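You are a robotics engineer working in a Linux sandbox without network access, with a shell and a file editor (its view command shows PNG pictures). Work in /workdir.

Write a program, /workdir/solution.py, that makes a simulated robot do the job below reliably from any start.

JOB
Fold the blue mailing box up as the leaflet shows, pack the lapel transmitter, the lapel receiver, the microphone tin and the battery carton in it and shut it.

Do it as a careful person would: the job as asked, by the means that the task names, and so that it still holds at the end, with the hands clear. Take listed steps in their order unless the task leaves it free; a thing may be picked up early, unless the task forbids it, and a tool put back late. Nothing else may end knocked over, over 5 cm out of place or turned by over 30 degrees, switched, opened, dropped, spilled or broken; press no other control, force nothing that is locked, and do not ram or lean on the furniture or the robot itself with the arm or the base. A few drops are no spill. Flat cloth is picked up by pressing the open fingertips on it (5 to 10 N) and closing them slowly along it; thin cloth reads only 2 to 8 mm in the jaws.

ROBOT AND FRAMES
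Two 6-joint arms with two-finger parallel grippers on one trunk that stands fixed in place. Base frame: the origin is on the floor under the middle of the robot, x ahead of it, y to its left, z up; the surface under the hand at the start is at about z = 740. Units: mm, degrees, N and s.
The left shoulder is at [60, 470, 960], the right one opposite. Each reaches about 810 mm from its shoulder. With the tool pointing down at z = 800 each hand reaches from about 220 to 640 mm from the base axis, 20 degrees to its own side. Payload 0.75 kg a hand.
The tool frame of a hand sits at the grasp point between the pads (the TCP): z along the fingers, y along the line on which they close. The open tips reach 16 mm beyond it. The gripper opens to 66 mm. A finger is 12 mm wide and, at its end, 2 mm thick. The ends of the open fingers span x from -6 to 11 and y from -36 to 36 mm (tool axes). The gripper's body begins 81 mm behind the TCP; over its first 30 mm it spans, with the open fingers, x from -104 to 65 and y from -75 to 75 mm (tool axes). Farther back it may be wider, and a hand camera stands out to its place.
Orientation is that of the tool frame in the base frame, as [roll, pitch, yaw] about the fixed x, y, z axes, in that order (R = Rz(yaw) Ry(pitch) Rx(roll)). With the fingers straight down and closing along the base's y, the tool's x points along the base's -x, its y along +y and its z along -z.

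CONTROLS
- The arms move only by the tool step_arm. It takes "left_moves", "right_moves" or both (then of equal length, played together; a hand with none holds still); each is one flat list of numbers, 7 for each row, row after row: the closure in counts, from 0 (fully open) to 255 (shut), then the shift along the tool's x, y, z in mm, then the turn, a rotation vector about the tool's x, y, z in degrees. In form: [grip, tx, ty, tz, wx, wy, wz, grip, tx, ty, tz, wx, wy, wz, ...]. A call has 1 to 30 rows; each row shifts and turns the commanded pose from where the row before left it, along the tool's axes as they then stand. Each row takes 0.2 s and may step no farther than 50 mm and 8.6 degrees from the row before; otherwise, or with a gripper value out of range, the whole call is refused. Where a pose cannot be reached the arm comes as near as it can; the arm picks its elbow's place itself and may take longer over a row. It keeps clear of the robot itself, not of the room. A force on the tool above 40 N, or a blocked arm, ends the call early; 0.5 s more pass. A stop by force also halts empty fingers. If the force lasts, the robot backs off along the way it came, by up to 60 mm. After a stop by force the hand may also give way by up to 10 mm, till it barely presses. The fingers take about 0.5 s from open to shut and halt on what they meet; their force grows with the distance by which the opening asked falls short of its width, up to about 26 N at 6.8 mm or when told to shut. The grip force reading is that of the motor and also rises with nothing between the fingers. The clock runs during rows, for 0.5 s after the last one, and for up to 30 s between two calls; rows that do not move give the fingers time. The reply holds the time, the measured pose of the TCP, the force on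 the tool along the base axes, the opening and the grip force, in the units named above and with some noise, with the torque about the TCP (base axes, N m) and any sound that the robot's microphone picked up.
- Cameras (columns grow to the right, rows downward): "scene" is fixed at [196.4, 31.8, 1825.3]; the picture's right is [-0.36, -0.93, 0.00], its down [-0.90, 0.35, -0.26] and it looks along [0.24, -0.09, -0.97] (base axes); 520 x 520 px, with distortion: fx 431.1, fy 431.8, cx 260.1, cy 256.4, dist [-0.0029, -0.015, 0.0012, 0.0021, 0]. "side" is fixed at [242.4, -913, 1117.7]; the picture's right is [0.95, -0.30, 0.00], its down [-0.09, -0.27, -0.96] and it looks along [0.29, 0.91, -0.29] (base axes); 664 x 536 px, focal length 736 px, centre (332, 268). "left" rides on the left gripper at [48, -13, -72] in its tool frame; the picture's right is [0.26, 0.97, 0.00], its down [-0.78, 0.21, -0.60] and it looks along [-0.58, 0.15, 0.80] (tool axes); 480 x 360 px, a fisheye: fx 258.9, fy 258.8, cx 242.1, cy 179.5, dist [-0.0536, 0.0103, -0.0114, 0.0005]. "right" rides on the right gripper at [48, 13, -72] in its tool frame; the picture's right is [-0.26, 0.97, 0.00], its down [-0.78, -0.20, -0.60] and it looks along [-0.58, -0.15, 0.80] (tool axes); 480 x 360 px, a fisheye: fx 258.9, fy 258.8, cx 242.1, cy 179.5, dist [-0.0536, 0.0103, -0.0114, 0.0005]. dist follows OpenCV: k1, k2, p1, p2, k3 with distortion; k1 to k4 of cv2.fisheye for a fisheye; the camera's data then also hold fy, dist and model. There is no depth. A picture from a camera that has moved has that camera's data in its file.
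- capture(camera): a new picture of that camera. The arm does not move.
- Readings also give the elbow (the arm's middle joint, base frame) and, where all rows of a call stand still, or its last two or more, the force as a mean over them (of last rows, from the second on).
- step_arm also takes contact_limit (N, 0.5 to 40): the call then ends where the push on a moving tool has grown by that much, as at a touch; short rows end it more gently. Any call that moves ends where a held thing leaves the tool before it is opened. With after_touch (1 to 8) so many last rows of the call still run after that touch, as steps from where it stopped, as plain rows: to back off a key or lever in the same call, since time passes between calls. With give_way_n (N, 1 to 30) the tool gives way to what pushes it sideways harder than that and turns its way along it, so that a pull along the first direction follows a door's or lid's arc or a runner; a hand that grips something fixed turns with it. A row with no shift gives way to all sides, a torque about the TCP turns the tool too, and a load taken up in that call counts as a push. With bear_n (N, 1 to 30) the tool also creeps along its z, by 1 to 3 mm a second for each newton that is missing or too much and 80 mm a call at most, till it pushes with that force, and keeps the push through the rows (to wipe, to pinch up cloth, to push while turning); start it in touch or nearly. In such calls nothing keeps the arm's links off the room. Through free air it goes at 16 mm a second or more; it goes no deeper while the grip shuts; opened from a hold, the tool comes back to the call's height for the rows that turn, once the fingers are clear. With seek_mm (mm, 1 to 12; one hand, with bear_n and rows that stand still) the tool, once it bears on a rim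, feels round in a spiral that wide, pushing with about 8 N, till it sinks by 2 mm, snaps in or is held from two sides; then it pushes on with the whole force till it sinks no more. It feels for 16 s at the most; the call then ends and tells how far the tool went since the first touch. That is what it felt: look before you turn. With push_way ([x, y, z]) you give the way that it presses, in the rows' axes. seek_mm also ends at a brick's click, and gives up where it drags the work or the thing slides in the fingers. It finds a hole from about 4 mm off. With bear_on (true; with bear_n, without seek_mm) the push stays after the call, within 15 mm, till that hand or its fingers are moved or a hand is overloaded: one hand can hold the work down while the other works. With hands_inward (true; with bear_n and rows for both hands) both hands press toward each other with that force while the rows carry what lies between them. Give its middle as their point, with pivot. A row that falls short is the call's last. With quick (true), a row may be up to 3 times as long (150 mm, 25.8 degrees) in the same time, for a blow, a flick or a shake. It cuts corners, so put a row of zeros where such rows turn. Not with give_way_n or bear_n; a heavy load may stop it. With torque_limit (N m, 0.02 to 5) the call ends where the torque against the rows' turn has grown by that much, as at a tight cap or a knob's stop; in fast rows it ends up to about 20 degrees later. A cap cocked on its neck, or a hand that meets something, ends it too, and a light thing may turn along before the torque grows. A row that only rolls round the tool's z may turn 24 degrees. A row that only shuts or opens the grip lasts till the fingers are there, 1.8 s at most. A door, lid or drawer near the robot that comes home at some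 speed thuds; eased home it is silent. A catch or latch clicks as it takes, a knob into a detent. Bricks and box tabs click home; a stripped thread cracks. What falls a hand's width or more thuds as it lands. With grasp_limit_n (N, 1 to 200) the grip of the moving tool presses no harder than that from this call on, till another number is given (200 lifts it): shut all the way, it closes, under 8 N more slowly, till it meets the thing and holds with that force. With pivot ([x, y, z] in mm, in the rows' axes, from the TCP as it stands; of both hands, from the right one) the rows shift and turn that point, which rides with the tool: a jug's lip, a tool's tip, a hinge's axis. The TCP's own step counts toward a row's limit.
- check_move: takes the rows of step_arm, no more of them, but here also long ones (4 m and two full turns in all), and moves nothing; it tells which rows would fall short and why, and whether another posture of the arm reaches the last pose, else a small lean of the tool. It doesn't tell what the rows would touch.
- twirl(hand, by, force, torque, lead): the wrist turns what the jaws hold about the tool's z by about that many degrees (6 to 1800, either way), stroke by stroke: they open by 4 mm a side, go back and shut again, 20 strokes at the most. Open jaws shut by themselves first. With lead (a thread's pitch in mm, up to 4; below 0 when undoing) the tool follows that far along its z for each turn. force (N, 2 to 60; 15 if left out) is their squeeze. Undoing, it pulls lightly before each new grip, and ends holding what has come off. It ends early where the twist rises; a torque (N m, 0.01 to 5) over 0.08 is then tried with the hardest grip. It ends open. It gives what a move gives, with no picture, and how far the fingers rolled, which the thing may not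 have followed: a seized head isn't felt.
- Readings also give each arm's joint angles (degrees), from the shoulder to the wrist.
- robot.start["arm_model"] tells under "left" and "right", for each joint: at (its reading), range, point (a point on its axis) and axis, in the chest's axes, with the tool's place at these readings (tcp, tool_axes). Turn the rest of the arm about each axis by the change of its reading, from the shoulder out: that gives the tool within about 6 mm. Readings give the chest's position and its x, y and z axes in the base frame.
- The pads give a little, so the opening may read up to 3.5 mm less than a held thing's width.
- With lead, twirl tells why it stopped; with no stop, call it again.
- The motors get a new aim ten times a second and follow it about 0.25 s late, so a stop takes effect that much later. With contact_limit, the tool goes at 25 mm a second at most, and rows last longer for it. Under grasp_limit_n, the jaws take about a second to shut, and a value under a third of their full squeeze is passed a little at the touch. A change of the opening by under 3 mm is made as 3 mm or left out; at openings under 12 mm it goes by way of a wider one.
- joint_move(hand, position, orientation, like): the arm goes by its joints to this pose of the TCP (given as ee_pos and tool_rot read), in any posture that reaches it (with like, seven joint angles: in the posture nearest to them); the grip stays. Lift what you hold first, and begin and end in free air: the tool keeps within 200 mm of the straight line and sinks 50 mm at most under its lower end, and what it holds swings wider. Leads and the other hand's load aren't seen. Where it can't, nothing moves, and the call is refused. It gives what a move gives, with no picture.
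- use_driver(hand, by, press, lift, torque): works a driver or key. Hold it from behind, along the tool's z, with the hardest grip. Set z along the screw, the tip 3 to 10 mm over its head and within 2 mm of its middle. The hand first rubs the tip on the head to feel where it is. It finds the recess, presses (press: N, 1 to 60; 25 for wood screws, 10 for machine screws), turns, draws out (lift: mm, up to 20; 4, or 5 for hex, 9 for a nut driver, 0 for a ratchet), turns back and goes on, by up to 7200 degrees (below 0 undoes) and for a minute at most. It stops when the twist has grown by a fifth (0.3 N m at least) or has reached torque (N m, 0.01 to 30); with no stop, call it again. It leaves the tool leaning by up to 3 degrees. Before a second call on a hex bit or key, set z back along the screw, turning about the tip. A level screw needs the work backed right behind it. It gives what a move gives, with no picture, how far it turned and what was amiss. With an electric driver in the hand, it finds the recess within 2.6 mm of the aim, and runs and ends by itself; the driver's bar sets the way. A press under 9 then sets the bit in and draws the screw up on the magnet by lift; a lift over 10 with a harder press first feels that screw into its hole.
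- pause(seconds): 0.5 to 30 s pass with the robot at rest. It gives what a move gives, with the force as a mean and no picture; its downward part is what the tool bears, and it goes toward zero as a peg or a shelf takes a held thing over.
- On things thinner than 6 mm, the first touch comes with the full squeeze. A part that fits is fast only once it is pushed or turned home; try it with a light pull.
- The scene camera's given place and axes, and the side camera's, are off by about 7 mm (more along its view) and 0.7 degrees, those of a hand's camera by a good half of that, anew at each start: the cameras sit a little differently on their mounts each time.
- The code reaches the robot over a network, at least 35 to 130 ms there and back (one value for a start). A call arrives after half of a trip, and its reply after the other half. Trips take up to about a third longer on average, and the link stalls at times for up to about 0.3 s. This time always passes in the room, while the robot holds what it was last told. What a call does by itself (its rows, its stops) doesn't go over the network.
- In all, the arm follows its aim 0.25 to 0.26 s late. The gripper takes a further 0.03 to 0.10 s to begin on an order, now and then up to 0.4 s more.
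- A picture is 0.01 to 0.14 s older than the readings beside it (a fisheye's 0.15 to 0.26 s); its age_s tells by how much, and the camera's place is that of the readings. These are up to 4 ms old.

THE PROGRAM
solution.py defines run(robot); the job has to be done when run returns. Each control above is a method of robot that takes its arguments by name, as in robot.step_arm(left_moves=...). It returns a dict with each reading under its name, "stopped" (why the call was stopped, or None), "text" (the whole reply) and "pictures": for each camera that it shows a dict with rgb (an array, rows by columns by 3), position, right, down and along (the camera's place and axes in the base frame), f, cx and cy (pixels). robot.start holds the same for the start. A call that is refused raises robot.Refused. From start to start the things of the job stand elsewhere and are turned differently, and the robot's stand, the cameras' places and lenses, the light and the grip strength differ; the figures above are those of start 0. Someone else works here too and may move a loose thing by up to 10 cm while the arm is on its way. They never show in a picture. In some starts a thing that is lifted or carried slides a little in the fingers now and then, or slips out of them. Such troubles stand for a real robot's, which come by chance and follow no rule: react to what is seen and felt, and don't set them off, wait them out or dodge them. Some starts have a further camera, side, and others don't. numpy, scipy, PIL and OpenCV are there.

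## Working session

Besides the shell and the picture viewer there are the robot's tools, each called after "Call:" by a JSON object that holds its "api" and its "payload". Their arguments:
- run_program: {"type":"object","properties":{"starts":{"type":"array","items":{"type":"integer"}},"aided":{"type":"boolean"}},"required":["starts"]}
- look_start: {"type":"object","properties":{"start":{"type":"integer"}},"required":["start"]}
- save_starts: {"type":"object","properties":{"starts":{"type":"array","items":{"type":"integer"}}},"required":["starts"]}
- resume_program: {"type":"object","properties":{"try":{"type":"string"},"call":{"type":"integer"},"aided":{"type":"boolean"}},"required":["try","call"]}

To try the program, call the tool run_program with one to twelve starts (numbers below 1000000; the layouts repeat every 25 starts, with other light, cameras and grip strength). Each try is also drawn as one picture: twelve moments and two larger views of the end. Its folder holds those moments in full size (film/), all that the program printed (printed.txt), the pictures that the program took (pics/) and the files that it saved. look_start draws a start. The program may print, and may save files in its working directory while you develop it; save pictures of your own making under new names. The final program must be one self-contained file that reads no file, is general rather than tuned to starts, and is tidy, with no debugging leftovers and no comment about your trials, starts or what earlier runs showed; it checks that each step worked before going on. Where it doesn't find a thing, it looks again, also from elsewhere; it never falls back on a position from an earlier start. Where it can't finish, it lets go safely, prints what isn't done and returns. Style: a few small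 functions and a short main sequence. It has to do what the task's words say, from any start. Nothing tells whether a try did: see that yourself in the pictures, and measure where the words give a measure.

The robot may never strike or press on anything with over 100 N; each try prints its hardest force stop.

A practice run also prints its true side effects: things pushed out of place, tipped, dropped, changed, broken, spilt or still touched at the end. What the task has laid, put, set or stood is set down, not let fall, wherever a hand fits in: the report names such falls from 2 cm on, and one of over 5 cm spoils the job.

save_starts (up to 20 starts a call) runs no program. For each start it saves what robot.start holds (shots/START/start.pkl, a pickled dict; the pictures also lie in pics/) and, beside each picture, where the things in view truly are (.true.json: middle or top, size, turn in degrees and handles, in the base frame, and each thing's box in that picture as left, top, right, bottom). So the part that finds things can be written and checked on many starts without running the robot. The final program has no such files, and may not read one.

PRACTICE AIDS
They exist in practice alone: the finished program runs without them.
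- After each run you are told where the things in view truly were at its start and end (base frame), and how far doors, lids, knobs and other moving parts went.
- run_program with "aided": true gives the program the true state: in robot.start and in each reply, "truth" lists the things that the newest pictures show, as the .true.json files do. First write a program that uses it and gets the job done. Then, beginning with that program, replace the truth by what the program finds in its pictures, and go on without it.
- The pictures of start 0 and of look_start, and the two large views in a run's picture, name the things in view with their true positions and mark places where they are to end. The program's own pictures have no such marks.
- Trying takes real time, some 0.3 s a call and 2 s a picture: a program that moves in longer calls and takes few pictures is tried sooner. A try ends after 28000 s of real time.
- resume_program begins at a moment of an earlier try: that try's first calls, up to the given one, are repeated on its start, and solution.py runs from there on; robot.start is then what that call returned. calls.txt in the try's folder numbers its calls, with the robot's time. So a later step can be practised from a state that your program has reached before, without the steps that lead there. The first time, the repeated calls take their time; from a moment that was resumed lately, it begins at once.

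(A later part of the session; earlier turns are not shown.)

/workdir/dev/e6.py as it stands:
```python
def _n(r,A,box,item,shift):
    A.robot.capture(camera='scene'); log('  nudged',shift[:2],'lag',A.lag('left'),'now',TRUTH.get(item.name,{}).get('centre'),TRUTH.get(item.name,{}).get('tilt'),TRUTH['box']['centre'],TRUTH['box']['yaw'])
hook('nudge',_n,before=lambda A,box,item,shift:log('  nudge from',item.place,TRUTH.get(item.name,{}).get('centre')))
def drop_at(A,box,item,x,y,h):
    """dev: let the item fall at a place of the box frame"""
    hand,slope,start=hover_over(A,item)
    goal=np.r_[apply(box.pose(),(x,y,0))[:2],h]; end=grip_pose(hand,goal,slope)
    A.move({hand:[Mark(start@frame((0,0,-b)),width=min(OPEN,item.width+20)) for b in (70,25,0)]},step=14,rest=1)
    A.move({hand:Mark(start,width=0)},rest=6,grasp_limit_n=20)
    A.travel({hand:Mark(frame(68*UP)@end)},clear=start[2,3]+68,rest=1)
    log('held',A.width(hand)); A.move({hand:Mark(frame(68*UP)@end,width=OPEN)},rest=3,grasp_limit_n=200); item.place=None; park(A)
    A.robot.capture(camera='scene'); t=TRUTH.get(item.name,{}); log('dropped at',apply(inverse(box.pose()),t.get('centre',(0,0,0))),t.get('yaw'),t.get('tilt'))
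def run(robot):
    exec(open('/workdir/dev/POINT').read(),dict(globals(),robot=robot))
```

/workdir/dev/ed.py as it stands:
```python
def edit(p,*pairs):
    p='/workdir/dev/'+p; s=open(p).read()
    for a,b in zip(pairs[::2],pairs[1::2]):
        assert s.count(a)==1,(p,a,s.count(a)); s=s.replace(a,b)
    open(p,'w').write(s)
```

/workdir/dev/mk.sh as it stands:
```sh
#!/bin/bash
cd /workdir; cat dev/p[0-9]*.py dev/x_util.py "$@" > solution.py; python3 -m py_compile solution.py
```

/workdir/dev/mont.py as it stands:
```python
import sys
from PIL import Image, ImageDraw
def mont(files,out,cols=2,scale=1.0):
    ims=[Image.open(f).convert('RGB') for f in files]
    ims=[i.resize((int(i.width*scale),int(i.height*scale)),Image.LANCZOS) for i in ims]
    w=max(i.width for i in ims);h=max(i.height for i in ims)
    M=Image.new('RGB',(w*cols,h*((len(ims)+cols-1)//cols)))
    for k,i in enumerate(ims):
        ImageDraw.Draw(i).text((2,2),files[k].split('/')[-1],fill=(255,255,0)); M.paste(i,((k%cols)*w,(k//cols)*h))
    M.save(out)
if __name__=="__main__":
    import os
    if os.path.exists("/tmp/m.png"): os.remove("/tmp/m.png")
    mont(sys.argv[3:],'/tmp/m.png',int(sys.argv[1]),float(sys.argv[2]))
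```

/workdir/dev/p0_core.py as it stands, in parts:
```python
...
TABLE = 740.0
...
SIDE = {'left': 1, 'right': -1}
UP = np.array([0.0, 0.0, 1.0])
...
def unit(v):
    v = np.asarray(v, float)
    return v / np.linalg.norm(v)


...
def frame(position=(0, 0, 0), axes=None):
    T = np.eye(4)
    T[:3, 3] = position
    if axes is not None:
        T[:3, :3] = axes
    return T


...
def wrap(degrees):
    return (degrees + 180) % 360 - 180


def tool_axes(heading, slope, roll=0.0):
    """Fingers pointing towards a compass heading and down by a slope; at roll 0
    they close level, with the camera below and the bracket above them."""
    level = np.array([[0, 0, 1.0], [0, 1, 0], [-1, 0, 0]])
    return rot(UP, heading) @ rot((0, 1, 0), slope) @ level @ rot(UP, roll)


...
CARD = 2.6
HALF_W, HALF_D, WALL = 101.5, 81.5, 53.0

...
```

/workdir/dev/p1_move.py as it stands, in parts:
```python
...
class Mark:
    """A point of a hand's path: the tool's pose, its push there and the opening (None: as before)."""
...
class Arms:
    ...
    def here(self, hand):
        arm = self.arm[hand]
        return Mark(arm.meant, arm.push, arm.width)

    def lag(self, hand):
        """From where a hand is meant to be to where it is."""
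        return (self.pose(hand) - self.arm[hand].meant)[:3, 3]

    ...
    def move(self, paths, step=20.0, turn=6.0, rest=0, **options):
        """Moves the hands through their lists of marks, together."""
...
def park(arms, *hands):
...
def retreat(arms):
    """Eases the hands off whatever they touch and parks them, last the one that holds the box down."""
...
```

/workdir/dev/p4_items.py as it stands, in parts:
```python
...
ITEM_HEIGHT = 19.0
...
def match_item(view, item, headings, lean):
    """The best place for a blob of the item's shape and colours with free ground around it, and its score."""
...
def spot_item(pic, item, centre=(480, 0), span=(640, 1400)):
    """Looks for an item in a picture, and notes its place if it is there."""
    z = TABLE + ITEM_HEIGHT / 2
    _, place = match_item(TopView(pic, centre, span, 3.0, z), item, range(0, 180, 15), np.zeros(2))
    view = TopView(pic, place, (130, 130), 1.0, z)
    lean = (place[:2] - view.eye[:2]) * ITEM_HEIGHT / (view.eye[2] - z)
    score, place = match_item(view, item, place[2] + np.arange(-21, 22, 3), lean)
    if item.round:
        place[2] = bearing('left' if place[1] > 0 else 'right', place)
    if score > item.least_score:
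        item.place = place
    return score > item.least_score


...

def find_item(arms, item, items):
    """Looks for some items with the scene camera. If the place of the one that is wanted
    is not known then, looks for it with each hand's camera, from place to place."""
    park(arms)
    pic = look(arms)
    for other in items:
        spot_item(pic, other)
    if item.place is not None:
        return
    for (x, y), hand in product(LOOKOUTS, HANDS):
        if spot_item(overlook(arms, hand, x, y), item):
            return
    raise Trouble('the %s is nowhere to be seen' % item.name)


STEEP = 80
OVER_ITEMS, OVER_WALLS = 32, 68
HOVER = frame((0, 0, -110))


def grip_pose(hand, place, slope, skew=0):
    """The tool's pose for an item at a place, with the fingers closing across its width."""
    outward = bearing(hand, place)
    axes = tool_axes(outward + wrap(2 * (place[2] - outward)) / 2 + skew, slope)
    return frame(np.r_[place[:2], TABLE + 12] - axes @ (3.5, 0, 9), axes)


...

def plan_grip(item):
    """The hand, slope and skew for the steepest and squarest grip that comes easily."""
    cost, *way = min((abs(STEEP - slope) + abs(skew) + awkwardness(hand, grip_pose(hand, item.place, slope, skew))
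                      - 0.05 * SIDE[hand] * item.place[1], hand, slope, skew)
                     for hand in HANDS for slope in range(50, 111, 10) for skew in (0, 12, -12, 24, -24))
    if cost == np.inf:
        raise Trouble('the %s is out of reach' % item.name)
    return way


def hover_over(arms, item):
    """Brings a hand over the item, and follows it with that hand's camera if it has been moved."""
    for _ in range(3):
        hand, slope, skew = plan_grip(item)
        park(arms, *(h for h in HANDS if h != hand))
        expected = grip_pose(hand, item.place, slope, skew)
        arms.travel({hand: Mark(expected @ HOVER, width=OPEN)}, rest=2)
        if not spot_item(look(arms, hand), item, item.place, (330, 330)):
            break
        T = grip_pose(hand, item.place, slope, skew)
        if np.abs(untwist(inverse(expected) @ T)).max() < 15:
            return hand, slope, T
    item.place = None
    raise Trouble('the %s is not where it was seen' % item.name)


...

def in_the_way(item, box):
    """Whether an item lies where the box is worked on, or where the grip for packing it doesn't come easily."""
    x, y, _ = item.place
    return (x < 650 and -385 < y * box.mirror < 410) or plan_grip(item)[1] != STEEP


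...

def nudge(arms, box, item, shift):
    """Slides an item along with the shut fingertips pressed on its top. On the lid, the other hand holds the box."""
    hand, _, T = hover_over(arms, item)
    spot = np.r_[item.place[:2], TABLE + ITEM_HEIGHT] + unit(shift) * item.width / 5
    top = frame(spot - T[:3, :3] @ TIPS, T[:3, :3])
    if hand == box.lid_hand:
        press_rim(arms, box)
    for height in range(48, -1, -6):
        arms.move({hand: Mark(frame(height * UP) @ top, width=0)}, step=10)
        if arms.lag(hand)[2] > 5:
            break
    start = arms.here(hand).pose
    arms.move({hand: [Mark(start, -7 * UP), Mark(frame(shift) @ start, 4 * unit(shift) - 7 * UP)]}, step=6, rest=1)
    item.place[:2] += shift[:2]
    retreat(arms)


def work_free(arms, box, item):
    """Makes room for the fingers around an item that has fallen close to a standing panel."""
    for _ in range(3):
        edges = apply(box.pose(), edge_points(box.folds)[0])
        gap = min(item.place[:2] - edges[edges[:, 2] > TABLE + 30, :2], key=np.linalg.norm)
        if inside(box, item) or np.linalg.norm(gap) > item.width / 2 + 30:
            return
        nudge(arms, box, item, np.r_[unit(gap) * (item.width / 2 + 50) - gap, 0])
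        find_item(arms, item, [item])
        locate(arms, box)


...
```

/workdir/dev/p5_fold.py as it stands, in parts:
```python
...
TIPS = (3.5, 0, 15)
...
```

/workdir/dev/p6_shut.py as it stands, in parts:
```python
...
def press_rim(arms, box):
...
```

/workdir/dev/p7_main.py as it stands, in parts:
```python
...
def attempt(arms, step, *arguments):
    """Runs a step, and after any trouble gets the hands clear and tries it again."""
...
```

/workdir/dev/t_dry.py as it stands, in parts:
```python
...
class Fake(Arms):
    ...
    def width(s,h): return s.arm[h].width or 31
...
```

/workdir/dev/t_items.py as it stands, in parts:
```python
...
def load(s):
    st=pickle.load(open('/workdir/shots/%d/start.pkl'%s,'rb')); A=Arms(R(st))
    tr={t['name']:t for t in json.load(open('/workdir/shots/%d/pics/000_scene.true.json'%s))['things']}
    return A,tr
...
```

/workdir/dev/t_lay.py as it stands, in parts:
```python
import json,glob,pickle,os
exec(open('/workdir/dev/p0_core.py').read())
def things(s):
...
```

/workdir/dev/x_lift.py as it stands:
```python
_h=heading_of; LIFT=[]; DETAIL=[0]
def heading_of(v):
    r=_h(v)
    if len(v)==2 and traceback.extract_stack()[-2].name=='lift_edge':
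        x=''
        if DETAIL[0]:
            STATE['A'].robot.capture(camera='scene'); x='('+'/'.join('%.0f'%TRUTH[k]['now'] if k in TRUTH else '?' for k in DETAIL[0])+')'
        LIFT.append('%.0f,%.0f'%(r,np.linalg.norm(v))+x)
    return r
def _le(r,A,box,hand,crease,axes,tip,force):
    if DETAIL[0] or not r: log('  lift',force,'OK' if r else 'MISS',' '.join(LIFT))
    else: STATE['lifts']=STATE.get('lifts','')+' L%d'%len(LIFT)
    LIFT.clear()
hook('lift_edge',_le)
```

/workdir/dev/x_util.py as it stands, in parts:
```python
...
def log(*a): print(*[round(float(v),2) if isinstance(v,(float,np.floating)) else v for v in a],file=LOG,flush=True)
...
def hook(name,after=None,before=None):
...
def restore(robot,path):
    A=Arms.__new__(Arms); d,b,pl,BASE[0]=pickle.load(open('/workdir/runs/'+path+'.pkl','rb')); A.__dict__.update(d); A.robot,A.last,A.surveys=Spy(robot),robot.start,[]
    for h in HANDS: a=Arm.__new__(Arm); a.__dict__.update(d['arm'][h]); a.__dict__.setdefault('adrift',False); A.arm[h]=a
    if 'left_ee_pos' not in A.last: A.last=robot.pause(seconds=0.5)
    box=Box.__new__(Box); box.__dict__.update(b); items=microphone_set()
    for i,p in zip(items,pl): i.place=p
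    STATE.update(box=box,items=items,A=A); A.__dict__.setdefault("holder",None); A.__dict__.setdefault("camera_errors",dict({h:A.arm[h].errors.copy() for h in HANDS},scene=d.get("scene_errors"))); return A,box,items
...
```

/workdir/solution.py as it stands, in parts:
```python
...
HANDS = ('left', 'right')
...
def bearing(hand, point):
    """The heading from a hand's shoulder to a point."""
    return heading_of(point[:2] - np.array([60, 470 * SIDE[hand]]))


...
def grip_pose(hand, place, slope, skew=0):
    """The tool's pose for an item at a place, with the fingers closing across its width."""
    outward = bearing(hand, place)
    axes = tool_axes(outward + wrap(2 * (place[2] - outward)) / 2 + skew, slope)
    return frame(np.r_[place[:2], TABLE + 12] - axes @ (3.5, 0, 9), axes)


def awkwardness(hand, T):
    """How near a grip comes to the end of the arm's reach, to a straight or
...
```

```bash
cd /workdir; cat dev/p[0-9]*.py > solution.py; cat > /tmp/tmap.py <<'E'
import glob,json
exec(open('/workdir/solution.py').read())
from multiprocessing import Pool
def f(a):
    x,y=a
    n=0
    for h in range(0,180,30):
        p=np.array([x,y,h],float)
        if not any(awkwardness(hand,grip_pose(hand,p,s,k))<np.inf for hand in (['right'] if y<-150 else HANDS) for s in (80,70,60,50,90,100,110) for k in (0,12,-12,24,-24)): n+=1
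    p=np.array([x,y,bearing('right',np.array([x,y]))])
    t=any(awkwardness('right',grip_pose('right',p,s,k))<np.inf for s in (80,70,60,50,90,100,110) for k in (0,15,-15,30,-30))
    return n,t
xs=range(270,820,30); ys=range(0,-620,-50)
R=Pool(8).map(f,[(x,y) for x in xs for y in ys])
print('    ',*['%4d'%y for y in ys])
for i,x in enumerate(xs): print(x,' ',*['%3s%s'%(n or '.',' ' if t else '*') for n,t in R[i*len(ys):(i+1)*len(ys)]])
P=[]
for s in range(25):
    try: tr=json.load(open('/workdir/shots/%d/pics/000_scene.true.json'%s))['things']
    except: continue
    P+=[(t['centre'][0],abs(t['centre'][1]),s) for t in tr if t['name'].split()[0] in('lapel','microphone','battery')]
print(sorted(P)[-15:]); print(sorted(P)[:8])
E
python3 /tmp/tmap.py; grep -n "def press_rim" -A16 dev/p[56]*.py; grep -n "TIPS" dev/p*.py | head -3
```

```text
        0  -50 -100 -150 -200 -250 -300 -350 -400 -450 -500 -550 -600
270     .    .    .    .    .    .    .    .    .    .    .    .    . 
300     .    .    .    .    .    .    .    .    .    .    .    .    . 
330     .    .    .    .    .    .    .    .    .    .    .    .    . 
360     .    .    .    .    .    .    .    .    .    .    .    .    . 
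390     .    .    .    .    .    .    .    .    .    .    .    .    . 
420     .    .    .    .    .    .    .    .    .    .    .    .    . 
450     .    .    .    .    .    .    .    .    .    .    .    .    . 
480     .    .    .    .    .    .    .    .    .    .    .    .    . 
510     .    .    .    .    .    .    .    .    .    .    .    .    . 
540     .    .    .    .    .    .    .    .    .    .    .    .    . 
570     .    1    .    .    .    .    .    .    .    .    .    .    . 
600     6*   2    1    1    .    .    .    .    .    .    .    .    . 
630     6*   6*   2    1    1    .    .    .    .    .    .    .    . 
660     6*   6*   3    2    1    .    .    .    .    .    .    .    . 
690     6*   6*   6*   4    2    2    2    1    1    1    1    1    1 
720     6*   6*   6*   6*   6*   3    2    2    1    1    1    1    2 
750     6*   6*   6*   6*   6*   6*   6*   3    3    3    3    3    4 
780     6*   6*   6*   6*   6*   6*   6*   6*   6*   6*   6*   6*   6*
810     6*   6*   6*   6*   6*   6*   6*   6*   6*   6*   6*   6*   6*
[(590.0, 309.0, 16), (596.0, 369.0, 22), (605.0, 430.0, 22), (617.0, 388.0, 4), (620.0, 379.0, 19), (625.0, 282.0, 20), (626.0, 308.0, 4), (628.0, 361.0, 5), (642.0, 336.0, 3), (646.0, 277.0, 21), (652.0, 244.0, 24), (664.0, 331.0, 9), (674.0, 376.0, 0), (694.0, 319.0, 7), (714.0, 270.0, 0)]
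[(248.0, 291.0, 6), (252.0, 352.0, 11), (267.0, 292.0, 15), (270.0, 272.0, 18), (274.0, 321.0, 1), (277.0, 434.0, 2), (280.0, 326.0, 11), (291.0, 279.0, 23)]
dev/p6_shut.py:5:def press_rim(arms, box):
dev/p6_shut.py-6-    axes = tool_axes(90, 48)
dev/p6_shut.py-7-    tip, hand = fingertip(axes), box.front_hand
dev/p6_shut.py-8-    arms.holder = hand
dev/p6_shut.py-9-    arms.travel({hand: box.mark((0, -79, 80), axes, tip, width=40)})
dev/p6_shut.py-10-    arms.move({hand: [box.mark((0, -79, 59), axes, tip), box.mark((0, -79, 56), axes, tip, -4 * UP)]}, step=6, rest=1)
dev/p6_shut.py-11-    arms.move({hand: box.mark((0, -79, 56), axes, tip, (0, 2, -18))}, rest=2)
dev/p6_shut.py-12-
dev/p6_shut.py-13-
dev/p6_shut.py-14-def raise_lid(arms, box):
dev/p6_shut.py-15-    """Swings the lid off the table by a wing, so that a finger can get behind it."""
dev/p6_shut.py-16-    def on_wing(back, width, off=0.0):
dev/p6_shut.py-17-        T, axes = panel_frames({'back': back})['lid'], tool_axes(-90, 50)
dev/p6_shut.py-18-        return box.mark(apply(T, (-96, 210, 27) - off * axes[:, 2]), T[:3, :3] @ axes, TIPS, width=width)
dev/p6_shut.py-19-    hand = box.lid_hand
dev/p6_shut.py-20-    arms.travel({hand: on_wing(0, 34, 50)})
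dev/p6_shut.py-21-    arms.move({hand: [on_wing(0, 34), on_wing(0, 0)]}, step=10, rest=3)
dev/p4_items.py:235:    top = frame(spot - T[:3, :3] @ TIPS, T[:3, :3])
dev/p5_fold.py:6:TIPS = (3.5, 0, 15)
dev/p5_fold.py:229:        return box.mark(apply(T, (-HALF_W, -35, 24) - off * axes[:, 2]), T[:3, :3] @ axes, TIPS, -push * UP, width)
```

```bash
cd /workdir; rm -rf dev/old9; mkdir dev/old9; cp dev/p[0-9]*.py dev/old9/; cat dev/ed.py; python3 - <<'E'
import sys; sys.path.insert(0,'/workdir/dev')
from ed import edit
edit('p0_core.py','HALF_W, HALF_D, WALL = 101.5, 81.5, 53.0','HALF_W, HALF_D = 101.5, 81.5')
edit('p4_items.py',
'''HOVER = frame((0, 0, -110))
''','''HOVER = frame((0, 0, -110))
GRIPS = list(product(range(50, 111, 10), (0, 12, -12, 24, -24)))
TOUCHES = list(product(range(40, 111, 10), range(-90, 91, 15)))
''',
'''def plan_grip(item):
    """The hand, slope and skew for the steepest and squarest grip that comes easily."""''',
'''def plan_grip(item, ways=GRIPS):
    """The hand, and of some slopes and skews the steepest and squarest that come easily."""''',
'''for hand in HANDS for slope in range(50, 111, 10) for skew in (0, 12, -12, 24, -24))''',
'''for hand in HANDS for slope, skew in ways)''',
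'''def hover_over(arms, item):''','''def hover_over(arms, item, ways=GRIPS):''',
'''        hand, slope, skew = plan_grip(item)
        park(arms, *(h''','''        hand, slope, skew = plan_grip(item, ways)
        park(arms, *(h''',
'''def in_the_way(item, box):''',
'''def slide(arms, hand, T, item, shift):
    """Slides an item along with the shut fingertips pressed on its top, and looks where it has got to."""
    spot = np.r_[item.place[:2], TABLE + ITEM_HEIGHT] + unit(shift) * item.width / 5
    top = frame(spot - T[:3, :3] @ TIPS, T[:3, :3])
    for height in range(48, -1, -6):
        arms.move({hand: Mark(frame(height * UP) @ top, width=0)}, step=10)
        if arms.lag(hand)[2] > 5:
            break
    start = arms.here(hand).pose
    arms.move({hand: [Mark(start, -7 * UP), Mark(frame(shift) @ start, 4 * unit(shift) - 7 * UP)]}, step=6, rest=1)
    item.place[:2] += shift[:2]
    retreat(arms)
    find_item(arms, item, [item])


def draw_near(arms, item):
    """Slides an item that no grip can reach to where one can."""
    for _ in range(3):
        with suppress(Trouble):
            return plan_grip(item)
        hand, _, T = hover_over(arms, item, TOUCHES)
        slide(arms, hand, T, item, 60 * unit(np.r_[(450, 440 * SIDE[hand]) - item.place[:2], 0]))


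def in_the_way(item, box):''',
'''    find_item(arms, item, items)
    if in_the_way''','''    find_item(arms, item, items)
    draw_near(arms, item)
    if in_the_way''',
'''def nudge(arms, box, item, shift):
    """Slides an item along with the shut fingertips pressed on its top. On the lid, the other hand holds the box."""
    hand, _, T = hover_over(arms, item)
    spot = np.r_[item.place[:2], TABLE + ITEM_HEIGHT] + unit(shift) * item.width / 5
    top = frame(spot - T[:3, :3] @ TIPS, T[:3, :3])
    if hand == box.lid_hand:
        press_rim(arms, box)
    for height in range(48, -1, -6):
        arms.move({hand: Mark(frame(height * UP) @ top, width=0)}, step=10)
        if arms.lag(hand)[2] > 5:
            break
    start = arms.here(hand).pose
    arms.move({hand: [Mark(start, -7 * UP), Mark(frame(shift) @ start, 4 * unit(shift) - 7 * UP)]}, step=6, rest=1)
    item.place[:2] += shift[:2]
    retreat(arms)


''','',
'''    """Makes room for the fingers around an item that has fallen close to a standing panel."""''',
'''    """Makes room for the fingers around an item that has fallen close to a standing panel.
    While an item is slid on the lid, the other hand holds the box."""''',
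'''        nudge(arms, box, item, np.r_[unit(gap) * (item.width / 2 + 50) - gap, 0])
        find_item(arms, item, [item])
''','''        hand, _, T = hover_over(arms, item)
        if hand == box.lid_hand:
            press_rim(arms, box)
        slide(arms, hand, T, item, np.r_[unit(gap) * (item.width / 2 + 50) - gap, 0])
''',
'''    work_free(arms, box, item)
''','''    draw_near(arms, item)
    work_free(arms, box, item)
''')
E
cat > dev/e1.py <<'E'
VERBOSE[0]=0
def _placed(r,A,item,goal,*a,**k):
    t=TRUTH.get(item.name); b=TRUTH.get('box'); box=STATE['box']
    if t and b and 'floor' in k: log('  placed off',np.round((np.array(t['centre'][:2])-b['centre'][:2])-(goal[:2]-box.place[:2])))
hook('carry',_placed)
hook('carry',before=lambda A,item,goal,*a,**k:0 if 'floor' in k else log('  to',goal[:2].astype(int)))
def _sl(r,A,hand,T,item,shift):
    t=TRUTH.get(item.name,{}); log('  slid to',item.place,t.get('centre'),t.get('yaw'),t.get('tilt'))
hook('slide',_sl,before=lambda A,hand,T,item,shift:log('  SLIDE',hand,item.place,shift[:2],'slope',np.degrees(np.arcsin(-T[2,2])),'heading',_h(T[:2,2])))
E
python3 - <<'E'
s=open('/workdir/dev/e6.py').read()
i=s.index('def drop_at'); open('/workdir/dev/e6.py','w').write(s[i:])
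E
echo "VERBOSE[0]=1; resume(robot,'137_start178/c34',1,2)" > dev/POINT; dev/mk.sh dev/x_lift.py dev/e1.py dev/e6.py
```

```text
def edit(p,*pairs):
    p='/workdir/dev/'+p; s=open(p).read()
    for a,b in zip(pairs[::2],pairs[1::2]):
        assert s.count(a)==1,(p,a,s.count(a)); s=s.replace(a,b)
    open(p,'w').write(s)
```

Call:
{"api": "resume_program", "payload": {"try": "136_start178", "call": 52, "aided": true}}

```text
start 178: the program ran to its end; ended at 254 s after 81 calls; force stops 0; side effects: none; picture: runs/138_start178/film.png
truly, at the start (base frame, mm): blue mailing box middle [413.0, -109.0, 741.0], turned 7.0 degrees; lapel transmitter middle [642.0, -336.0, 750.0], turned -158.0 degrees; blue mailing box inside top [413.0, -107.0, 743.0], turned 7.0 degrees; lapel receiver middle [407.0, -406.0, 750.0], turned -148.0 degrees; microphone tin middle [526.0, 289.0, 749.0], turned 114.0 degrees; battery carton middle [354.0, 322.0, 748.0], turned 98.0 degrees; blue mailing box wall top middle [430.0, -246.0, 741.0], turned to -0.0 degrees (shut 90.0, open 0.0); blue mailing box inner wall middle [433.0, -275.0, 741.0], turned to -0.0 degrees (shut 90.0, open 0.0); blue mailing box front wall middle [426.0, -217.0, 741.0], turned to -0.0 degrees (shut 90.0, open 0.0); blue mailing box left front ear middle [299.0, -231.0, 741.0], turned to -0.0 degrees (shut 90.0, open 0.0); blue mailing box left lid wing middle [271.0, 90.0, 741.0], turned to 0.0 degrees (shut 90.0, open 0.0); blue mailing box left back ear middle [274.0, -17.0, 741.0], turned to 0.0 degrees (shut 90.0, open 0.0); blue mailing box right front ear middle [553.0, -201.0, 741.0], turned to -0.0 degrees (shut 90.0, open 0.0); blue mailing box lid middle [388.0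, 101.0, 741.0], turned to 0.0 degrees (shut 90.0, open 0.0); blue mailing box left side middle [286.0, -124.0, 741.0], turned to 0.0 degrees (shut 90.0, open 0.0); blue mailing box back wall middle [401.0, -1.0, 741.0], turned to -0.0 degrees (shut 90.0, open 0.0)
truly, at the end (base frame, mm): blue mailing box middle [413.0, -109.0, 741.0], turned 7.0 degrees; lapel transmitter middle [707.0, -340.0, 750.0], turned -161.0 degrees; blue mailing box inside top [413.0, -107.0, 743.0], turned 7.0 degrees; lapel receiver middle [407.0, -406.0, 750.0], turned -148.0 degrees; microphone tin middle [526.0, 289.0, 749.0], turned 114.0 degrees; battery carton middle [354.0, 322.0, 748.0], turned 98.0 degrees; blue mailing box left front ear middle [299.0, -231.0, 741.0], turned to -0.0 degrees (shut 90.0, open 0.0); blue mailing box inner wall middle [433.0, -275.0, 741.0], turned to -0.0 degrees (shut 90.0, open 0.0); blue mailing box wall top middle [430.0, -246.0, 741.0], turned to -0.0 degrees (shut 90.0, open 0.0); blue mailing box lid flap middle [377.0, 199.0, 741.0], turned to 0.0 degrees (shut 90.0, open 0.0); blue mailing box front wall middle [426.0, -217.0, 741.0], turned to -0.0 degrees (shut 90.0, open 0.0); blue mailing box left side middle [286.0, -124.0, 741.0], turned to 0.0 degrees (shut 90.0, open 0.0); blue mailing box left lid wing middle [271.0, 90.0, 741.0], turned to 0.0 degrees (shut 90.0, open 0.0); blue mailing box lid middle [388.0, 101.0, 741.0], turned to 0.0 degrees (shut 90.0, open 0.0)
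truly, parts that move: blue mailing box wall top turns from 90 (shut) to 0 (open) degrees: -0 at the start, -0 to -0 on the way, -0 at the end; blue mailing box inner wall turns from 90 (shut) to 0 (open) degrees: -0 at the start, -0 to -0 on the way, -0 at the end; blue mailing box front wall turns from 90 (shut) to 0 (open) degrees: -0 at the start, -0 to -0 on the way, -0 at the end; blue mailing box left front ear turns from 90 (shut) to 0 (open) degrees: -0 at the start, -0 to -0 on the way, -0 at the end; blue mailing box left lid wing turns from 90 (shut) to 0 (open) degrees: 0 at the start, 0 to 0 on the way, 0 at the end; blue mailing box left back ear turns from 90 (shut) to 0 (open) degrees: 0 at the start, 0 to 0 on the way, 0 at the end; blue mailing box right front ear turns from 90 (shut) to 0 (open) degrees: -0 at the start, -0 to -0 on the way, -0 at the end; blue mailing box lid turns from 90 (shut) to 0 (open) degrees: 0 at the start, 0 to 0 on the way, 0 at the end
Trying again: the lapel transmitter is not where it was seen.
Trying again: the lapel transmitter is not where it was seen.
Trying again: the lapel transmitter is not where it was seen.
Trying again: the lapel transmitter is not where it was seen.
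Trying again: the lapel transmitter is not where it was seen.
```

```bash
cd /workdir; head -20 runs/138_start178/log.txt | cut -c1-200; ls runs/138_start178/pics | head -20; python3 dev/mont.py 2 1.0 $(ls runs/138_start178/pics/*right.png | head -4)
```

```text
> 34 clear_away lapel transmitter
  spot scene transmitter 0.88 [ 711. -332.  114.] err [4. 8. 5.]
  spot scene receiver 0.89 [ 410. -401.  120.] err [ 3.  5. -2.]
  spot scene tin 0.97 [531.  290.  -20.9] err [5. 1. 0.]
  spot scene carton 0.80 [358. 322.  12.] err [4. 0. 4.]
  spot right transmitter 0.69 [ 719. -335.   36.] err [ 12.   5. -73.]
  spot right transmitter 0.66 [ 721. -325.   -6.] err [14. 15. 65.]
  spot right transmitter 0.65 [ 720. -335.   36.] err [ 13.   5. -73.]
TROUBLE 44 Trouble('the lapel transmitter is not where it was seen') [413.0, -109.0] 7.0 
> 50 clear_away lapel transmitter
  spot scene transmitter 0.89 [ 711. -333.  114.] err [4. 7. 5.]
  spot scene receiver 0.89 [ 411. -403.  123.] err [4. 3. 1.]
  spot scene tin 0.97 [530. 290. -21.] err [4. 1. 0.]
  spot scene carton 0.80 [358. 322.  12.] err [4. 0. 4.]
  spot right transmitter 0.67 [ 720. -335.   36.] err [ 13.   5. -73.]
  spot right transmitter 0.66 [ 721. -325.   -6.] err [14. 15. 65.]
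  spot right transmitter 0.65 [ 722. -335.   36.] err [ 15.   5. -73.]
TROUBLE 57 Trouble('the lapel transmitter is not where it was seen') [413.0, -109.0] 7.0 
> 63 clear_away lapel transmitter
  spot scene transmitter 0.89 [ 711. -333.  114.] err [4. 7. 5.]
071_scene.json
071_scene.png
074_right.json
074_right.png
076_right.json
076_right.png
079_right.json
079_right.png
087_scene.json
087_scene.png
089_right.json
089_right.png
092_right.json
092_right.png
094_right.json
094_right.png
102_scene.json
102_scene.png
104_right.json
104_right.png
```

View /tmp/m.png

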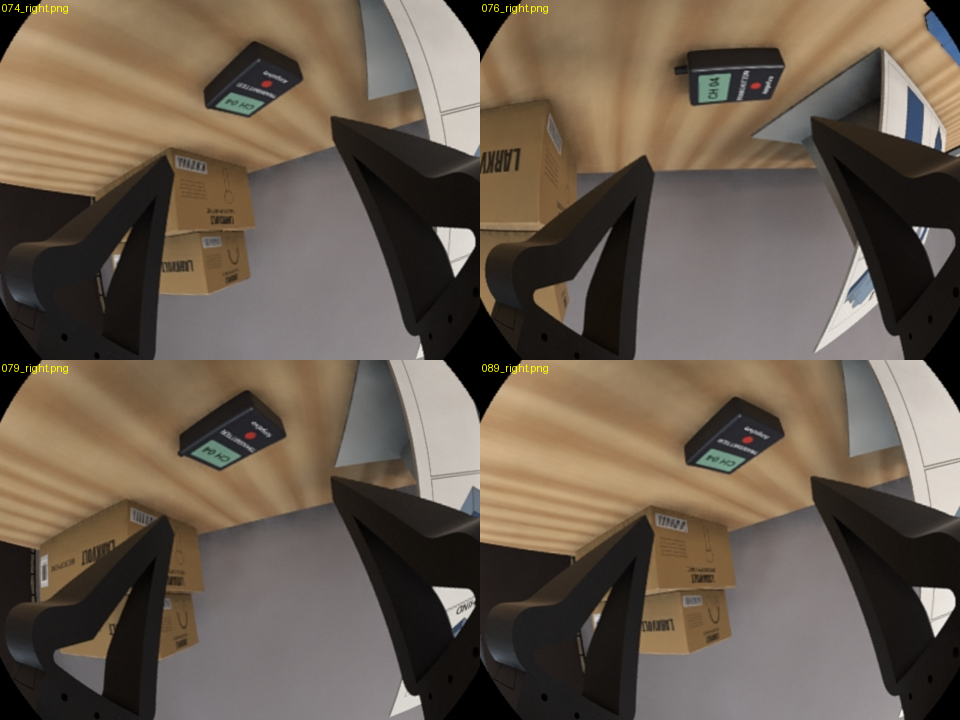

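```bash
cd /workdir; python3 - <<'E'
import sys; sys.path.insert(0,'/workdir/dev')
from ed import edit
edit('p4_items.py',
'''TOUCHES = list(product(range(40, 111, 10), range(-90, 91, 15)))''','''TOUCHES = [(slope, None) for slope in range(35, 81, 5)]''',
'''    """The tool's pose for an item at a place, with the fingers closing across its width."""
    outward = bearing(hand, place)
    axes = tool_axes(outward + wrap(2 * (place[2] - outward)) / 2 + skew, slope)
''','''    """The tool's pose for an item at a place, with the fingers closing across its
    width but for a skew. With None for the skew, they point straight out from the shoulder."""
    outward = bearing(hand, place)
    axes = tool_axes(outward if skew is None else outward + wrap(2 * (place[2] - outward)) / 2 + skew, slope)
''',
'abs(STEEP - slope) + abs(skew) + awk','abs(STEEP - slope) + abs(skew or 0) + awk',
'match_item(view, item, place[2] + np.arange(-21, 22, 3), lean)','match_item(view, item, range(0, 180, 3), lean)')
E
dev/mk.sh dev/x_lift.py dev/e1.py dev/e6.py; time python3 dev/t_items.py
```

```text
1 | receiver 0.92 e26 | carton 0.50 e22
2 | receiver 0.35 e-1 | tin 0.20 e-1
4 | receiver 0.83 e26
6 | transmitter 0.72 e25 | receiver 0.46 e-1 | carton 0.55 e13
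9 | tin 0.04 e-1
10 | transmitter 0.34 e-1
11 | transmitter 0.65 e12
12 | receiver 0.87 e30
13 | carton 0.55 e5
14 | transmitter 0.75 e23 | receiver 0.72 e24 | carton 0.00 e-1
15 | transmitter 0.88 e23
16 | tin 0.49 e11
18 | receiver 0.61 e7
19 | receiver 0.49 e-1 | carton 0.54 e8
20 | receiver 0.56 e23 | tin 0.95 e23
23 | receiver 0.63 e8 | carton 0.47 e9
24 | carton 0.69 e17
102 | transmitter 0.46 e-1
103 | carton 0.44 e13
108 | tin 0.97 e31
112 | transmitter 0.83 e25 | receiver 0.44 e-1 | carton 0.84 e29
113 | tin 0.94 e25 | carton 0.56 e25
115 | tin 0.97 e26 | carton 0.00 e-1
116 | transmitter 0.82 e33 | tin 0.05 e-1 | carton 0.79 e30
117 | transmitter 0.45 e-1 | tin 0.95 e25 | carton 0.82 e23
real	1m21.114s
user	1m21.588s
sys	0m0.327s
```

Call:
{"api": "resume_program", "payload": {"try": "136_start178", "call": 52, "aided": true}}

```text
start 178: the program ran to its end; ended at 193 s after 53 calls; force stops 0; side effects: none; picture: runs/139_start178/film.png
truly, at the start (base frame, mm): blue mailing box middle [413.0, -109.0, 741.0], turned 7.0 degrees; lapel transmitter middle [642.0, -336.0, 750.0], turned -158.0 degrees; blue mailing box inside top [413.0, -107.0, 743.0], turned 7.0 degrees; lapel receiver middle [407.0, -406.0, 750.0], turned -148.0 degrees; microphone tin middle [526.0, 289.0, 749.0], turned 114.0 degrees; battery carton middle [354.0, 322.0, 748.0], turned 98.0 degrees; blue mailing box wall top middle [430.0, -246.0, 741.0], turned to -0.0 degrees (shut 90.0, open 0.0); blue mailing box inner wall middle [433.0, -275.0, 741.0], turned to -0.0 degrees (shut 90.0, open 0.0); blue mailing box front wall middle [426.0, -217.0, 741.0], turned to -0.0 degrees (shut 90.0, open 0.0); blue mailing box left front ear middle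 [299.0, -231.0, 741.0], turned to -0.0 degrees (shut 90.0, open 0.0); blue mailing box left lid wing middle [271.0, 90.0, 741.0], turned to 0.0 degrees (shut 90.0, open 0.0); blue mailing box left back ear middle [274.0, -17.0, 741.0], turned to 0.0 degrees (shut 90.0, open 0.0); blue mailing box right front ear middle [553.0, -201.0, 741.0], turned to -0.0 degrees (shut 90.0, open 0.0); blue mailing box lid middle [388.0, 101.0, 741.0], turned to 0.0 degrees (shut 90.0, open 0.0); blue mailing box left side middle [286.0, -124.0, 741.0], turned to 0.0 degrees (shut 90.0, open 0.0); blue mailing box back wall middle [401.0, -1.0, 741.0], turned to -0.0 degrees (shut 90.0, open 0.0)
truly, at the end (base frame, mm): blue mailing box middle [413.0, -109.0, 741.0], turned 7.0 degrees; lapel transmitter middle [522.0, -445.0, 750.0], turned -139.0 degrees; blue mailing box inside top [413.0, -107.0, 743.0], turned 7.0 degrees; lapel receiver middle [407.0, -406.0, 750.0], turned -148.0 degrees; microphone tin middle [526.0, 289.0, 749.0], turned 114.0 degrees; battery carton middle [354.0, 322.0, 748.0], turned 98.0 degrees; blue mailing box left front ear middle [299.0, -231.0, 741.0], turned to -0.0 degrees (shut 90.0, open 0.0); blue mailing box inner wall middle [433.0, -275.0, 741.0], turned to -0.0 degrees (shut 90.0, open 0.0); blue mailing box wall top middle [430.0, -246.0, 741.0], turned to -0.0 degrees (shut 90.0, open 0.0); blue mailing box lid flap middle [377.0, 199.0, 741.0], turned to 0.0 degrees (shut 90.0, open 0.0); blue mailing box front wall middle [426.0, -217.0, 741.0], turned to -0.0 degrees (shut 90.0, open 0.0); blue mailing box left side middle [286.0, -124.0, 741.0], turned to 0.0 degrees (shut 90.0, open 0.0); blue mailing box left lid wing middle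 [271.0, 90.0, 741.0], turned to 0.0 degrees (shut 90.0, open 0.0); blue mailing box lid middle [388.0, 101.0, 741.0], turned to 0.0 degrees (shut 90.0, open 0.0)
truly, parts that move: blue mailing box wall top turns from 90 (shut) to 0 (open) degrees: -0 at the start, -0 to -0 on the way, -0 at the end; blue mailing box inner wall turns from 90 (shut) to 0 (open) degrees: -0 at the start, -0 to -0 on the way, -0 at the end; blue mailing box front wall turns from 90 (shut) to 0 (open) degrees: -0 at the start, -0 to -0 on the way, -0 at the end; blue mailing box left front ear turns from 90 (shut) to 0 (open) degrees: -0 at the start, -0 to -0 on the way, -0 at the end; blue mailing box left lid wing turns from 90 (shut) to 0 (open) degrees: 0 at the start, 0 to 0 on the way, 0 at the end; blue mailing box left back ear turns from 90 (shut) to 0 (open) degrees: 0 at the start, 0 to 0 on the way, 0 at the end; blue mailing box right front ear turns from 90 (shut) to 0 (open) degrees: -0 at the start, -0 to -0 on the way, -0 at the end; blue mailing box lid turns from 90 (shut) to 0 (open) degrees: 0 at the start, 0 to 0 on the way, 0 at the end
```

```bash
cd /workdir; cat runs/139_start178/log.txt | cut -c1-200
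```

```text
> 34 clear_away lapel transmitter
  spot scene transmitter 0.88 [ 711. -332.  114.] err [4. 8. 5.]
  spot scene receiver 0.89 [ 411. -403.  120.] err [ 4.  3. -2.]
  spot scene tin 0.97 [530. 290. -21.] err [4. 1. 0.]
  spot scene carton 0.79 [358. 322.  12.] err [4. 0. 4.]
  spot right transmitter 0.93 [ 718. -333.  114.] err [11.  7.  5.]
  SLIDE right [ 718. -333.  114.] [-55.7 -22.2] slope 55.0 heading 11.76
  spot scene transmitter 0.88 [ 711. -332.  114.] err [4. 8. 5.]
  slid to [ 711. -332.  114.] [707.0, -340.0, 750.0] -161.0 0
  spot right transmitter 0.93 [ 719. -332.  111.] err [12.  8.  2.]
  SLIDE right [ 719. -332.  111.] [-55.7 -22.4] slope 55.0 heading 11.83
  spot scene transmitter 0.89 [ 659. -352.  114.] err [4. 7. 5.]
  slid to [ 659. -352.  114.] [655.0, -359.0, 750.0] -161.0 0
  to [ 530 -440]
  spot right transmitter 0.95 [ 663. -355.  111.] err [8. 4. 2.]
  held 47.5 18.8
  held 47.5 18.5
  spot right transmitter 0.94 [ 530. -443.  135.] err [8. 2. 4.]
< ok 38s d0 [413.0, -109.0] 7.0 
```

```bash
cd /workdir; python3 - <<'E'
import json
for l in open('runs/139_start178/forces.txt'):
    d=json.loads(l)
    if 'slide' in d[1]: print(d[0],d[1][-1],d[4][0],d[4][1],d[4][3],d[4][4])
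E
```

```text
41 slide [-14.1, -1.6, 1.6] [0.0, 0.0, 0.0] 0.0 [-1.2, 0.7, 1.3]
42 slide [-5.6, -1.2, 1.1] [0.0, 0.0, 0.0] 0.0 [-0.0, 0.7, 3.0]
43 slide [2.1, 0.7, 3.3] [0.0, 0.0, 0.0] 0.0 [1.6, 0.9, 5.6]
44 slide [10.9, 3.2, -4.8] [-3.7, -1.5, -7.0] 0.0 [-11.8, -4.8, -24.0]
45 retreat [9.6, 2.8, -4.1] [-3.7, -1.5, -7.0] 0.0 [-11.9, -5.0, -23.9]
46 park [9.1, 3.7, -3.7] [-3.7, -1.5, -7.0] 0.0 [-12.1, -5.2, -23.6]
48 retreat [-0.5, 0.5, -5.2] [0.0, 0.0, 0.0] 0.0 [-1.3, -1.8, 1.0]
49 park [6.7, 1.4, 1.1] [0.0, 0.0, 0.0] 0.0 [0.5, -0.1, -1.6]
54 slide [-13.0, -2.4, 1.6] [0.0, 0.0, 0.0] 0.0 [-2.4, -0.5, 1.2]
55 slide [-10.0, -0.8, 2.1] [0.0, 0.0, 0.0] 0.0 [-2.0, -0.6, 1.2]
56 slide [-0.3, -0.4, 2.7] [0.0, 0.0, 0.0] 0.0 [-0.2, -0.2, 3.3]
57 slide [3.5, 2.0, 3.3] [0.0, 0.0, 0.0] 0.0 [0.4, -0.4, 3.8]
58 slide [2.8, 0.8, 2.5] [0.0, 0.0, 0.0] 0.0 [0.3, -0.8, 3.6]
59 slide [0.0, 0.5, 2.9] [0.0, 0.0, 0.0] 0.0 [-0.4, -1.3, 1.9]
60 slide [-4.9, -0.7, 3.1] [0.0, 0.0, 0.0] 0.0 [-1.2, -1.3, 1.8]
61 slide [-13.1, -1.9, 4.4] [0.0, 0.0, 0.0] 0.0 [-2.1, -1.7, 0.7]
62 slide [-13.5, -2.5, 6.6] [0.0, 0.0, 0.0] 0.0 [0.8, -1.3, 6.6]
63 slide [9.7, 3.5, 7.2] [-3.7, -1.5, -7.0] 0.0 [1.6, 0.9, 6.3]
64 retreat [9.9, 4.2, 6.4] [-3.7, -1.5, -7.0] 0.0 [1.4, 0.8, 6.3]
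65 park [8.1, 2.2, 6.8] [-3.7, -1.5, -7.0] 0.0 [1.1, 0.6, 6.2]
67 retreat [-0.8, -0.4, -5.1] [0.0, 0.0, 0.0] 0.0 [-2.2, 0.4, 0.3]
68 park [6.9, 2.2, 1.6] [0.0, 0.0, 0.0] 0.0 [-1.0, 0.5, -1.3]
```

```bash
cd /workdir; python3 - <<'E'
import sys; sys.path.insert(0,'/workdir/dev')
from ed import edit
edit('p4_items.py','        if arms.lag(hand)[2] > 5:\n            break','        if arms.lag(hand)[2] > 8:\n            break')
E
cat > dev/POINT <<'E'
A,box,items=restore(robot,'137_start178/c34')
def push_out(item,goal):
    for _ in range(8):
        find_item(A,item,[item]); d=np.r_[np.array(goal)-item.place[:2],0]
        if np.linalg.norm(d)<12: break
        try: hand,_,T=hover_over(A,item,TOUCHES)
        except Trouble as e: log('cannot',e); retreat(A); break
        slide(A,hand,T,item,unit(d)*min(110,np.linalg.norm(d)+6))
    log('==== pushed out',item.name,item.place)
push_out(items[0],(735,-400)); attempt(A,clear_away,box,items[0],items)
push_out(items[2],(600,380)); attempt(A,clear_away,box,items[2],items)
push_out(items[3],(460,330)); push_out(items[3],(720,340)); attempt(A,clear_away,box,items[3],items)
E
dev/mk.sh dev/x_lift.py dev/e1.py dev/e6.py
```

```text
(no output)
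```

Call:
{"api": "resume_program", "payload": {"try": "136_start178", "call": 52, "aided": true}}

```text
start 178: the program ran to its end; ended at 416 s after 200 calls; force stops 0; side effects: none; picture: runs/140_start178/film.png
truly, at the start (base frame, mm): blue mailing box middle [413.0, -109.0, 741.0], turned 7.0 degrees; lapel transmitter middle [642.0, -336.0, 750.0], turned -158.0 degrees; blue mailing box inside top [413.0, -107.0, 743.0], turned 7.0 degrees; lapel receiver middle [407.0, -406.0, 750.0], turned -148.0 degrees; microphone tin middle [526.0, 289.0, 749.0], turned 114.0 degrees; battery carton middle [354.0, 322.0, 748.0], turned 98.0 degrees; blue mailing box wall top middle [430.0, -246.0, 741.0], turned to -0.0 degrees (shut 90.0, open 0.0); blue mailing box inner wall middle [433.0, -275.0, 741.0], turned to -0.0 degrees (shut 90.0, open 0.0); blue mailing box front wall middle [426.0, -217.0, 741.0], turned to -0.0 degrees (shut 90.0, open 0.0); blue mailing box left front ear middle [299.0, -231.0, 741.0], turned to -0.0 degrees (shut 90.0, open 0.0); blue mailing box left lid wing middle [271.0, 90.0, 741.0], turned to 0.0 degrees (shut 90.0, open 0.0); blue mailing box left back ear middle [274.0, -17.0, 741.0], turned to 0.0 degrees (shut 90.0, open 0.0); blue mailing box right front ear middle [553.0, -201.0, 741.0], turned to -0.0 degrees (shut 90.0, open 0.0); blue mailing box lid middle [388.0, 101.0, 741.0], turned to 0.0 degrees (shut 90.0, open 0.0); blue mailing box left side middle [286.0, -124.0, 741.0], turned to 0.0 degrees (shut 90.0, open 0.0); blue mailing box back wall middle [401.0, -1.0, 741.0], turned to -0.0 degrees (shut 90.0, open 0.0)
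truly, at the end (base frame, mm): blue mailing box middle [413.0, -109.0, 741.0], turned 7.0 degrees; lapel transmitter middle [519.0, -441.0, 750.0], turned -138.0 degrees; blue mailing box inside top [413.0, -107.0, 743.0], turned 7.0 degrees; lapel receiver middle [407.0, -406.0, 750.0], turned -148.0 degrees; microphone tin middle [442.0, 437.0, 749.0], turned 153.0 degrees; battery carton middle [529.0, 470.0, 748.0], turned 130.0 degrees; blue mailing box left front ear middle [299.0, -231.0, 741.0], turned to -0.0 degrees (shut 90.0, open 0.0); blue mailing box inner wall middle [433.0, -275.0, 741.0], turned to -0.0 degrees (shut 90.0, open 0.0); blue mailing box wall top middle [430.0, -246.0, 741.0], turned to -0.0 degrees (shut 90.0, open 0.0); blue mailing box lid flap middle [377.0, 199.0, 741.0], turned to 0.0 degrees (shut 90.0, open 0.0); blue mailing box front wall middle [426.0, -217.0, 741.0], turned to -0.0 degrees (shut 90.0, open 0.0); blue mailing box left side middle [286.0, -124.0, 741.0], turned to 0.0 degrees (shut 90.0, open 0.0); blue mailing box left lid wing middle [271.0, 90.0, 741.0], turned to 0.0 degrees (shut 90.0, open 0.0); blue mailing box lid middle [388.0, 101.0, 741.0], turned to 0.0 degrees (shut 90.0, open 0.0)
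truly, parts that move: blue mailing box wall top turns from 90 (shut) to 0 (open) degrees: -0 at the start, -0 to -0 on the way, -0 at the end; blue mailing box inner wall turns from 90 (shut) to 0 (open) degrees: -0 at the start, -0 to -0 on the way, -0 at the end; blue mailing box front wall turns from 90 (shut) to 0 (open) degrees: -0 at the start, -0 to -0 on the way, -0 at the end; blue mailing box left front ear turns from 90 (shut) to 0 (open) degrees: -0 at the start, -0 to -0 on the way, -0 at the end; blue mailing box left lid wing turns from 90 (shut) to 0 (open) degrees: 0 at the start, 0 to 0 on the way, 0 at the end; blue mailing box left back ear turns from 90 (shut) to 0 (open) degrees: 0 at the start, 0 to 0 on the way, 0 at the end; blue mailing box right front ear turns from 90 (shut) to 0 (open) degrees: -0 at the start, -0 to -0 on the way, -0 at the end; blue mailing box lid turns from 90 (shut) to 0 (open) degrees: 0 at the start, 0 to 0 on the way, 0 at the end
```

```bash
cd /workdir; cat runs/140_start178/log.txt | cut -c1-160
```

```text
  spot right transmitter 0.93 [ 719. -332.  111.] err [12.  8.  2.]
  SLIDE right [ 719. -332.  111.] [ 26.  -73.7] slope 55.0 heading 11.83
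  slid to [ 741. -405.  114.] [738.0, -413.0, 750.0] -161.0 0
==== pushed out lapel transmitter [ 741. -405.  114.]
> 58 clear_away lapel transmitter
  spot right transmitter 0.93 [ 751. -406.  111.] err [13.  7.  2.]
  SLIDE right [ 751. -406.  111.] [-59.6  -6.7] slope 50.0 heading 5.29
  slid to [ 684. -413.  111.] [680.0, -420.0, 750.0] -161.0 0
  to [ 530 -440]
  spot right transmitter 0.91 [ 690. -417.  111.] err [10.  3.  2.]
< ok 24s d0 [413.0, -109.0] 7.0 
  SLIDE left [531.  291.  -20.8] [66.9 87.3] slope 80.0 heading -20.81
  slid to [598.  376.   -9.9] [594.0, 374.0, 749.0] 115.0 0
==== pushed out microphone tin [598.  376.   -9.9]
> 116 clear_away microphone tin
  to [450 440]
< ok 11s d0 [413.0, -109.0] 7.0 
  SLIDE left [358. 323.   6.] [108.    8.5] slope 80.0 heading -26.26
  slid to [466. 330.   9.] [462.0, 329.0, 748.0] 98.0 0
==== pushed out battery carton [466. 330.   9.]
  SLIDE left [466. 331.   6.] [109.9   4.3] slope 80.0 heading -18.9
  slid to [576. 333.   9.] [572.0, 332.0, 748.0] 98.0 0
  SLIDE left [576. 333.   9.] [109.9   5.3] slope 65.0 heading -14.87
  slid to [686. 337.   9.] [682.0, 335.0, 748.0] 98.0 0
  SLIDE left [687. 338.   3.] [40.   3.5] slope 55.0 heading -11.89
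  slid to [728. 339.   9.] [724.0, 337.0, 748.0] 98.0 0
==== pushed out battery carton [728. 339.   9.]
> 216 clear_away battery carton
  to [530 470]
< ok 12s d0 [413.0, -109.0] 7.0 
```

```bash
cd /workdir; cat dev/p[0-9]*.py > solution.py; cat dev/ends.py; python3 dev/ends.py 136
```

```text
import sys,glob,json,numpy as np,cv2
from PIL import Image, ImageDraw
tiles=[]
for d in sorted(glob.glob('/workdir/runs/%s_start*'%sys.argv[1])):
    ps=sorted(glob.glob(d+'/pics/*scene.png'),key=lambda p:int(p.split('/')[-1].split('_')[0]))
    im=Image.open(ps[-1]).convert('RGB'); j=json.load(open(ps[-1][:-4]+'.json'))
    p=np.array([405,-12,770])-j['position']; c=np.array([p@np.array(j[k]) for k in('right','down','along')])
    u,v=j['cx']+j['f']*c[0]/c[2],j['cy']+j['f']*c[1]/c[2]
    t=im.crop((int(u-65),int(v-65),int(u+65),int(v+65))).resize((300,300),Image.LANCZOS)
    ImageDraw.Draw(t).text((4,4),d.split('/')[-1],fill=(255,255,0)); tiles.append(t)
W=4; M=Image.new('RGB',(300*W,300*((len(tiles)+W-1)//W)))
for i,t in enumerate(tiles): M.paste(t,(300*(i%W),300*(i//W)))
M.save('/tmp/m.png')
```

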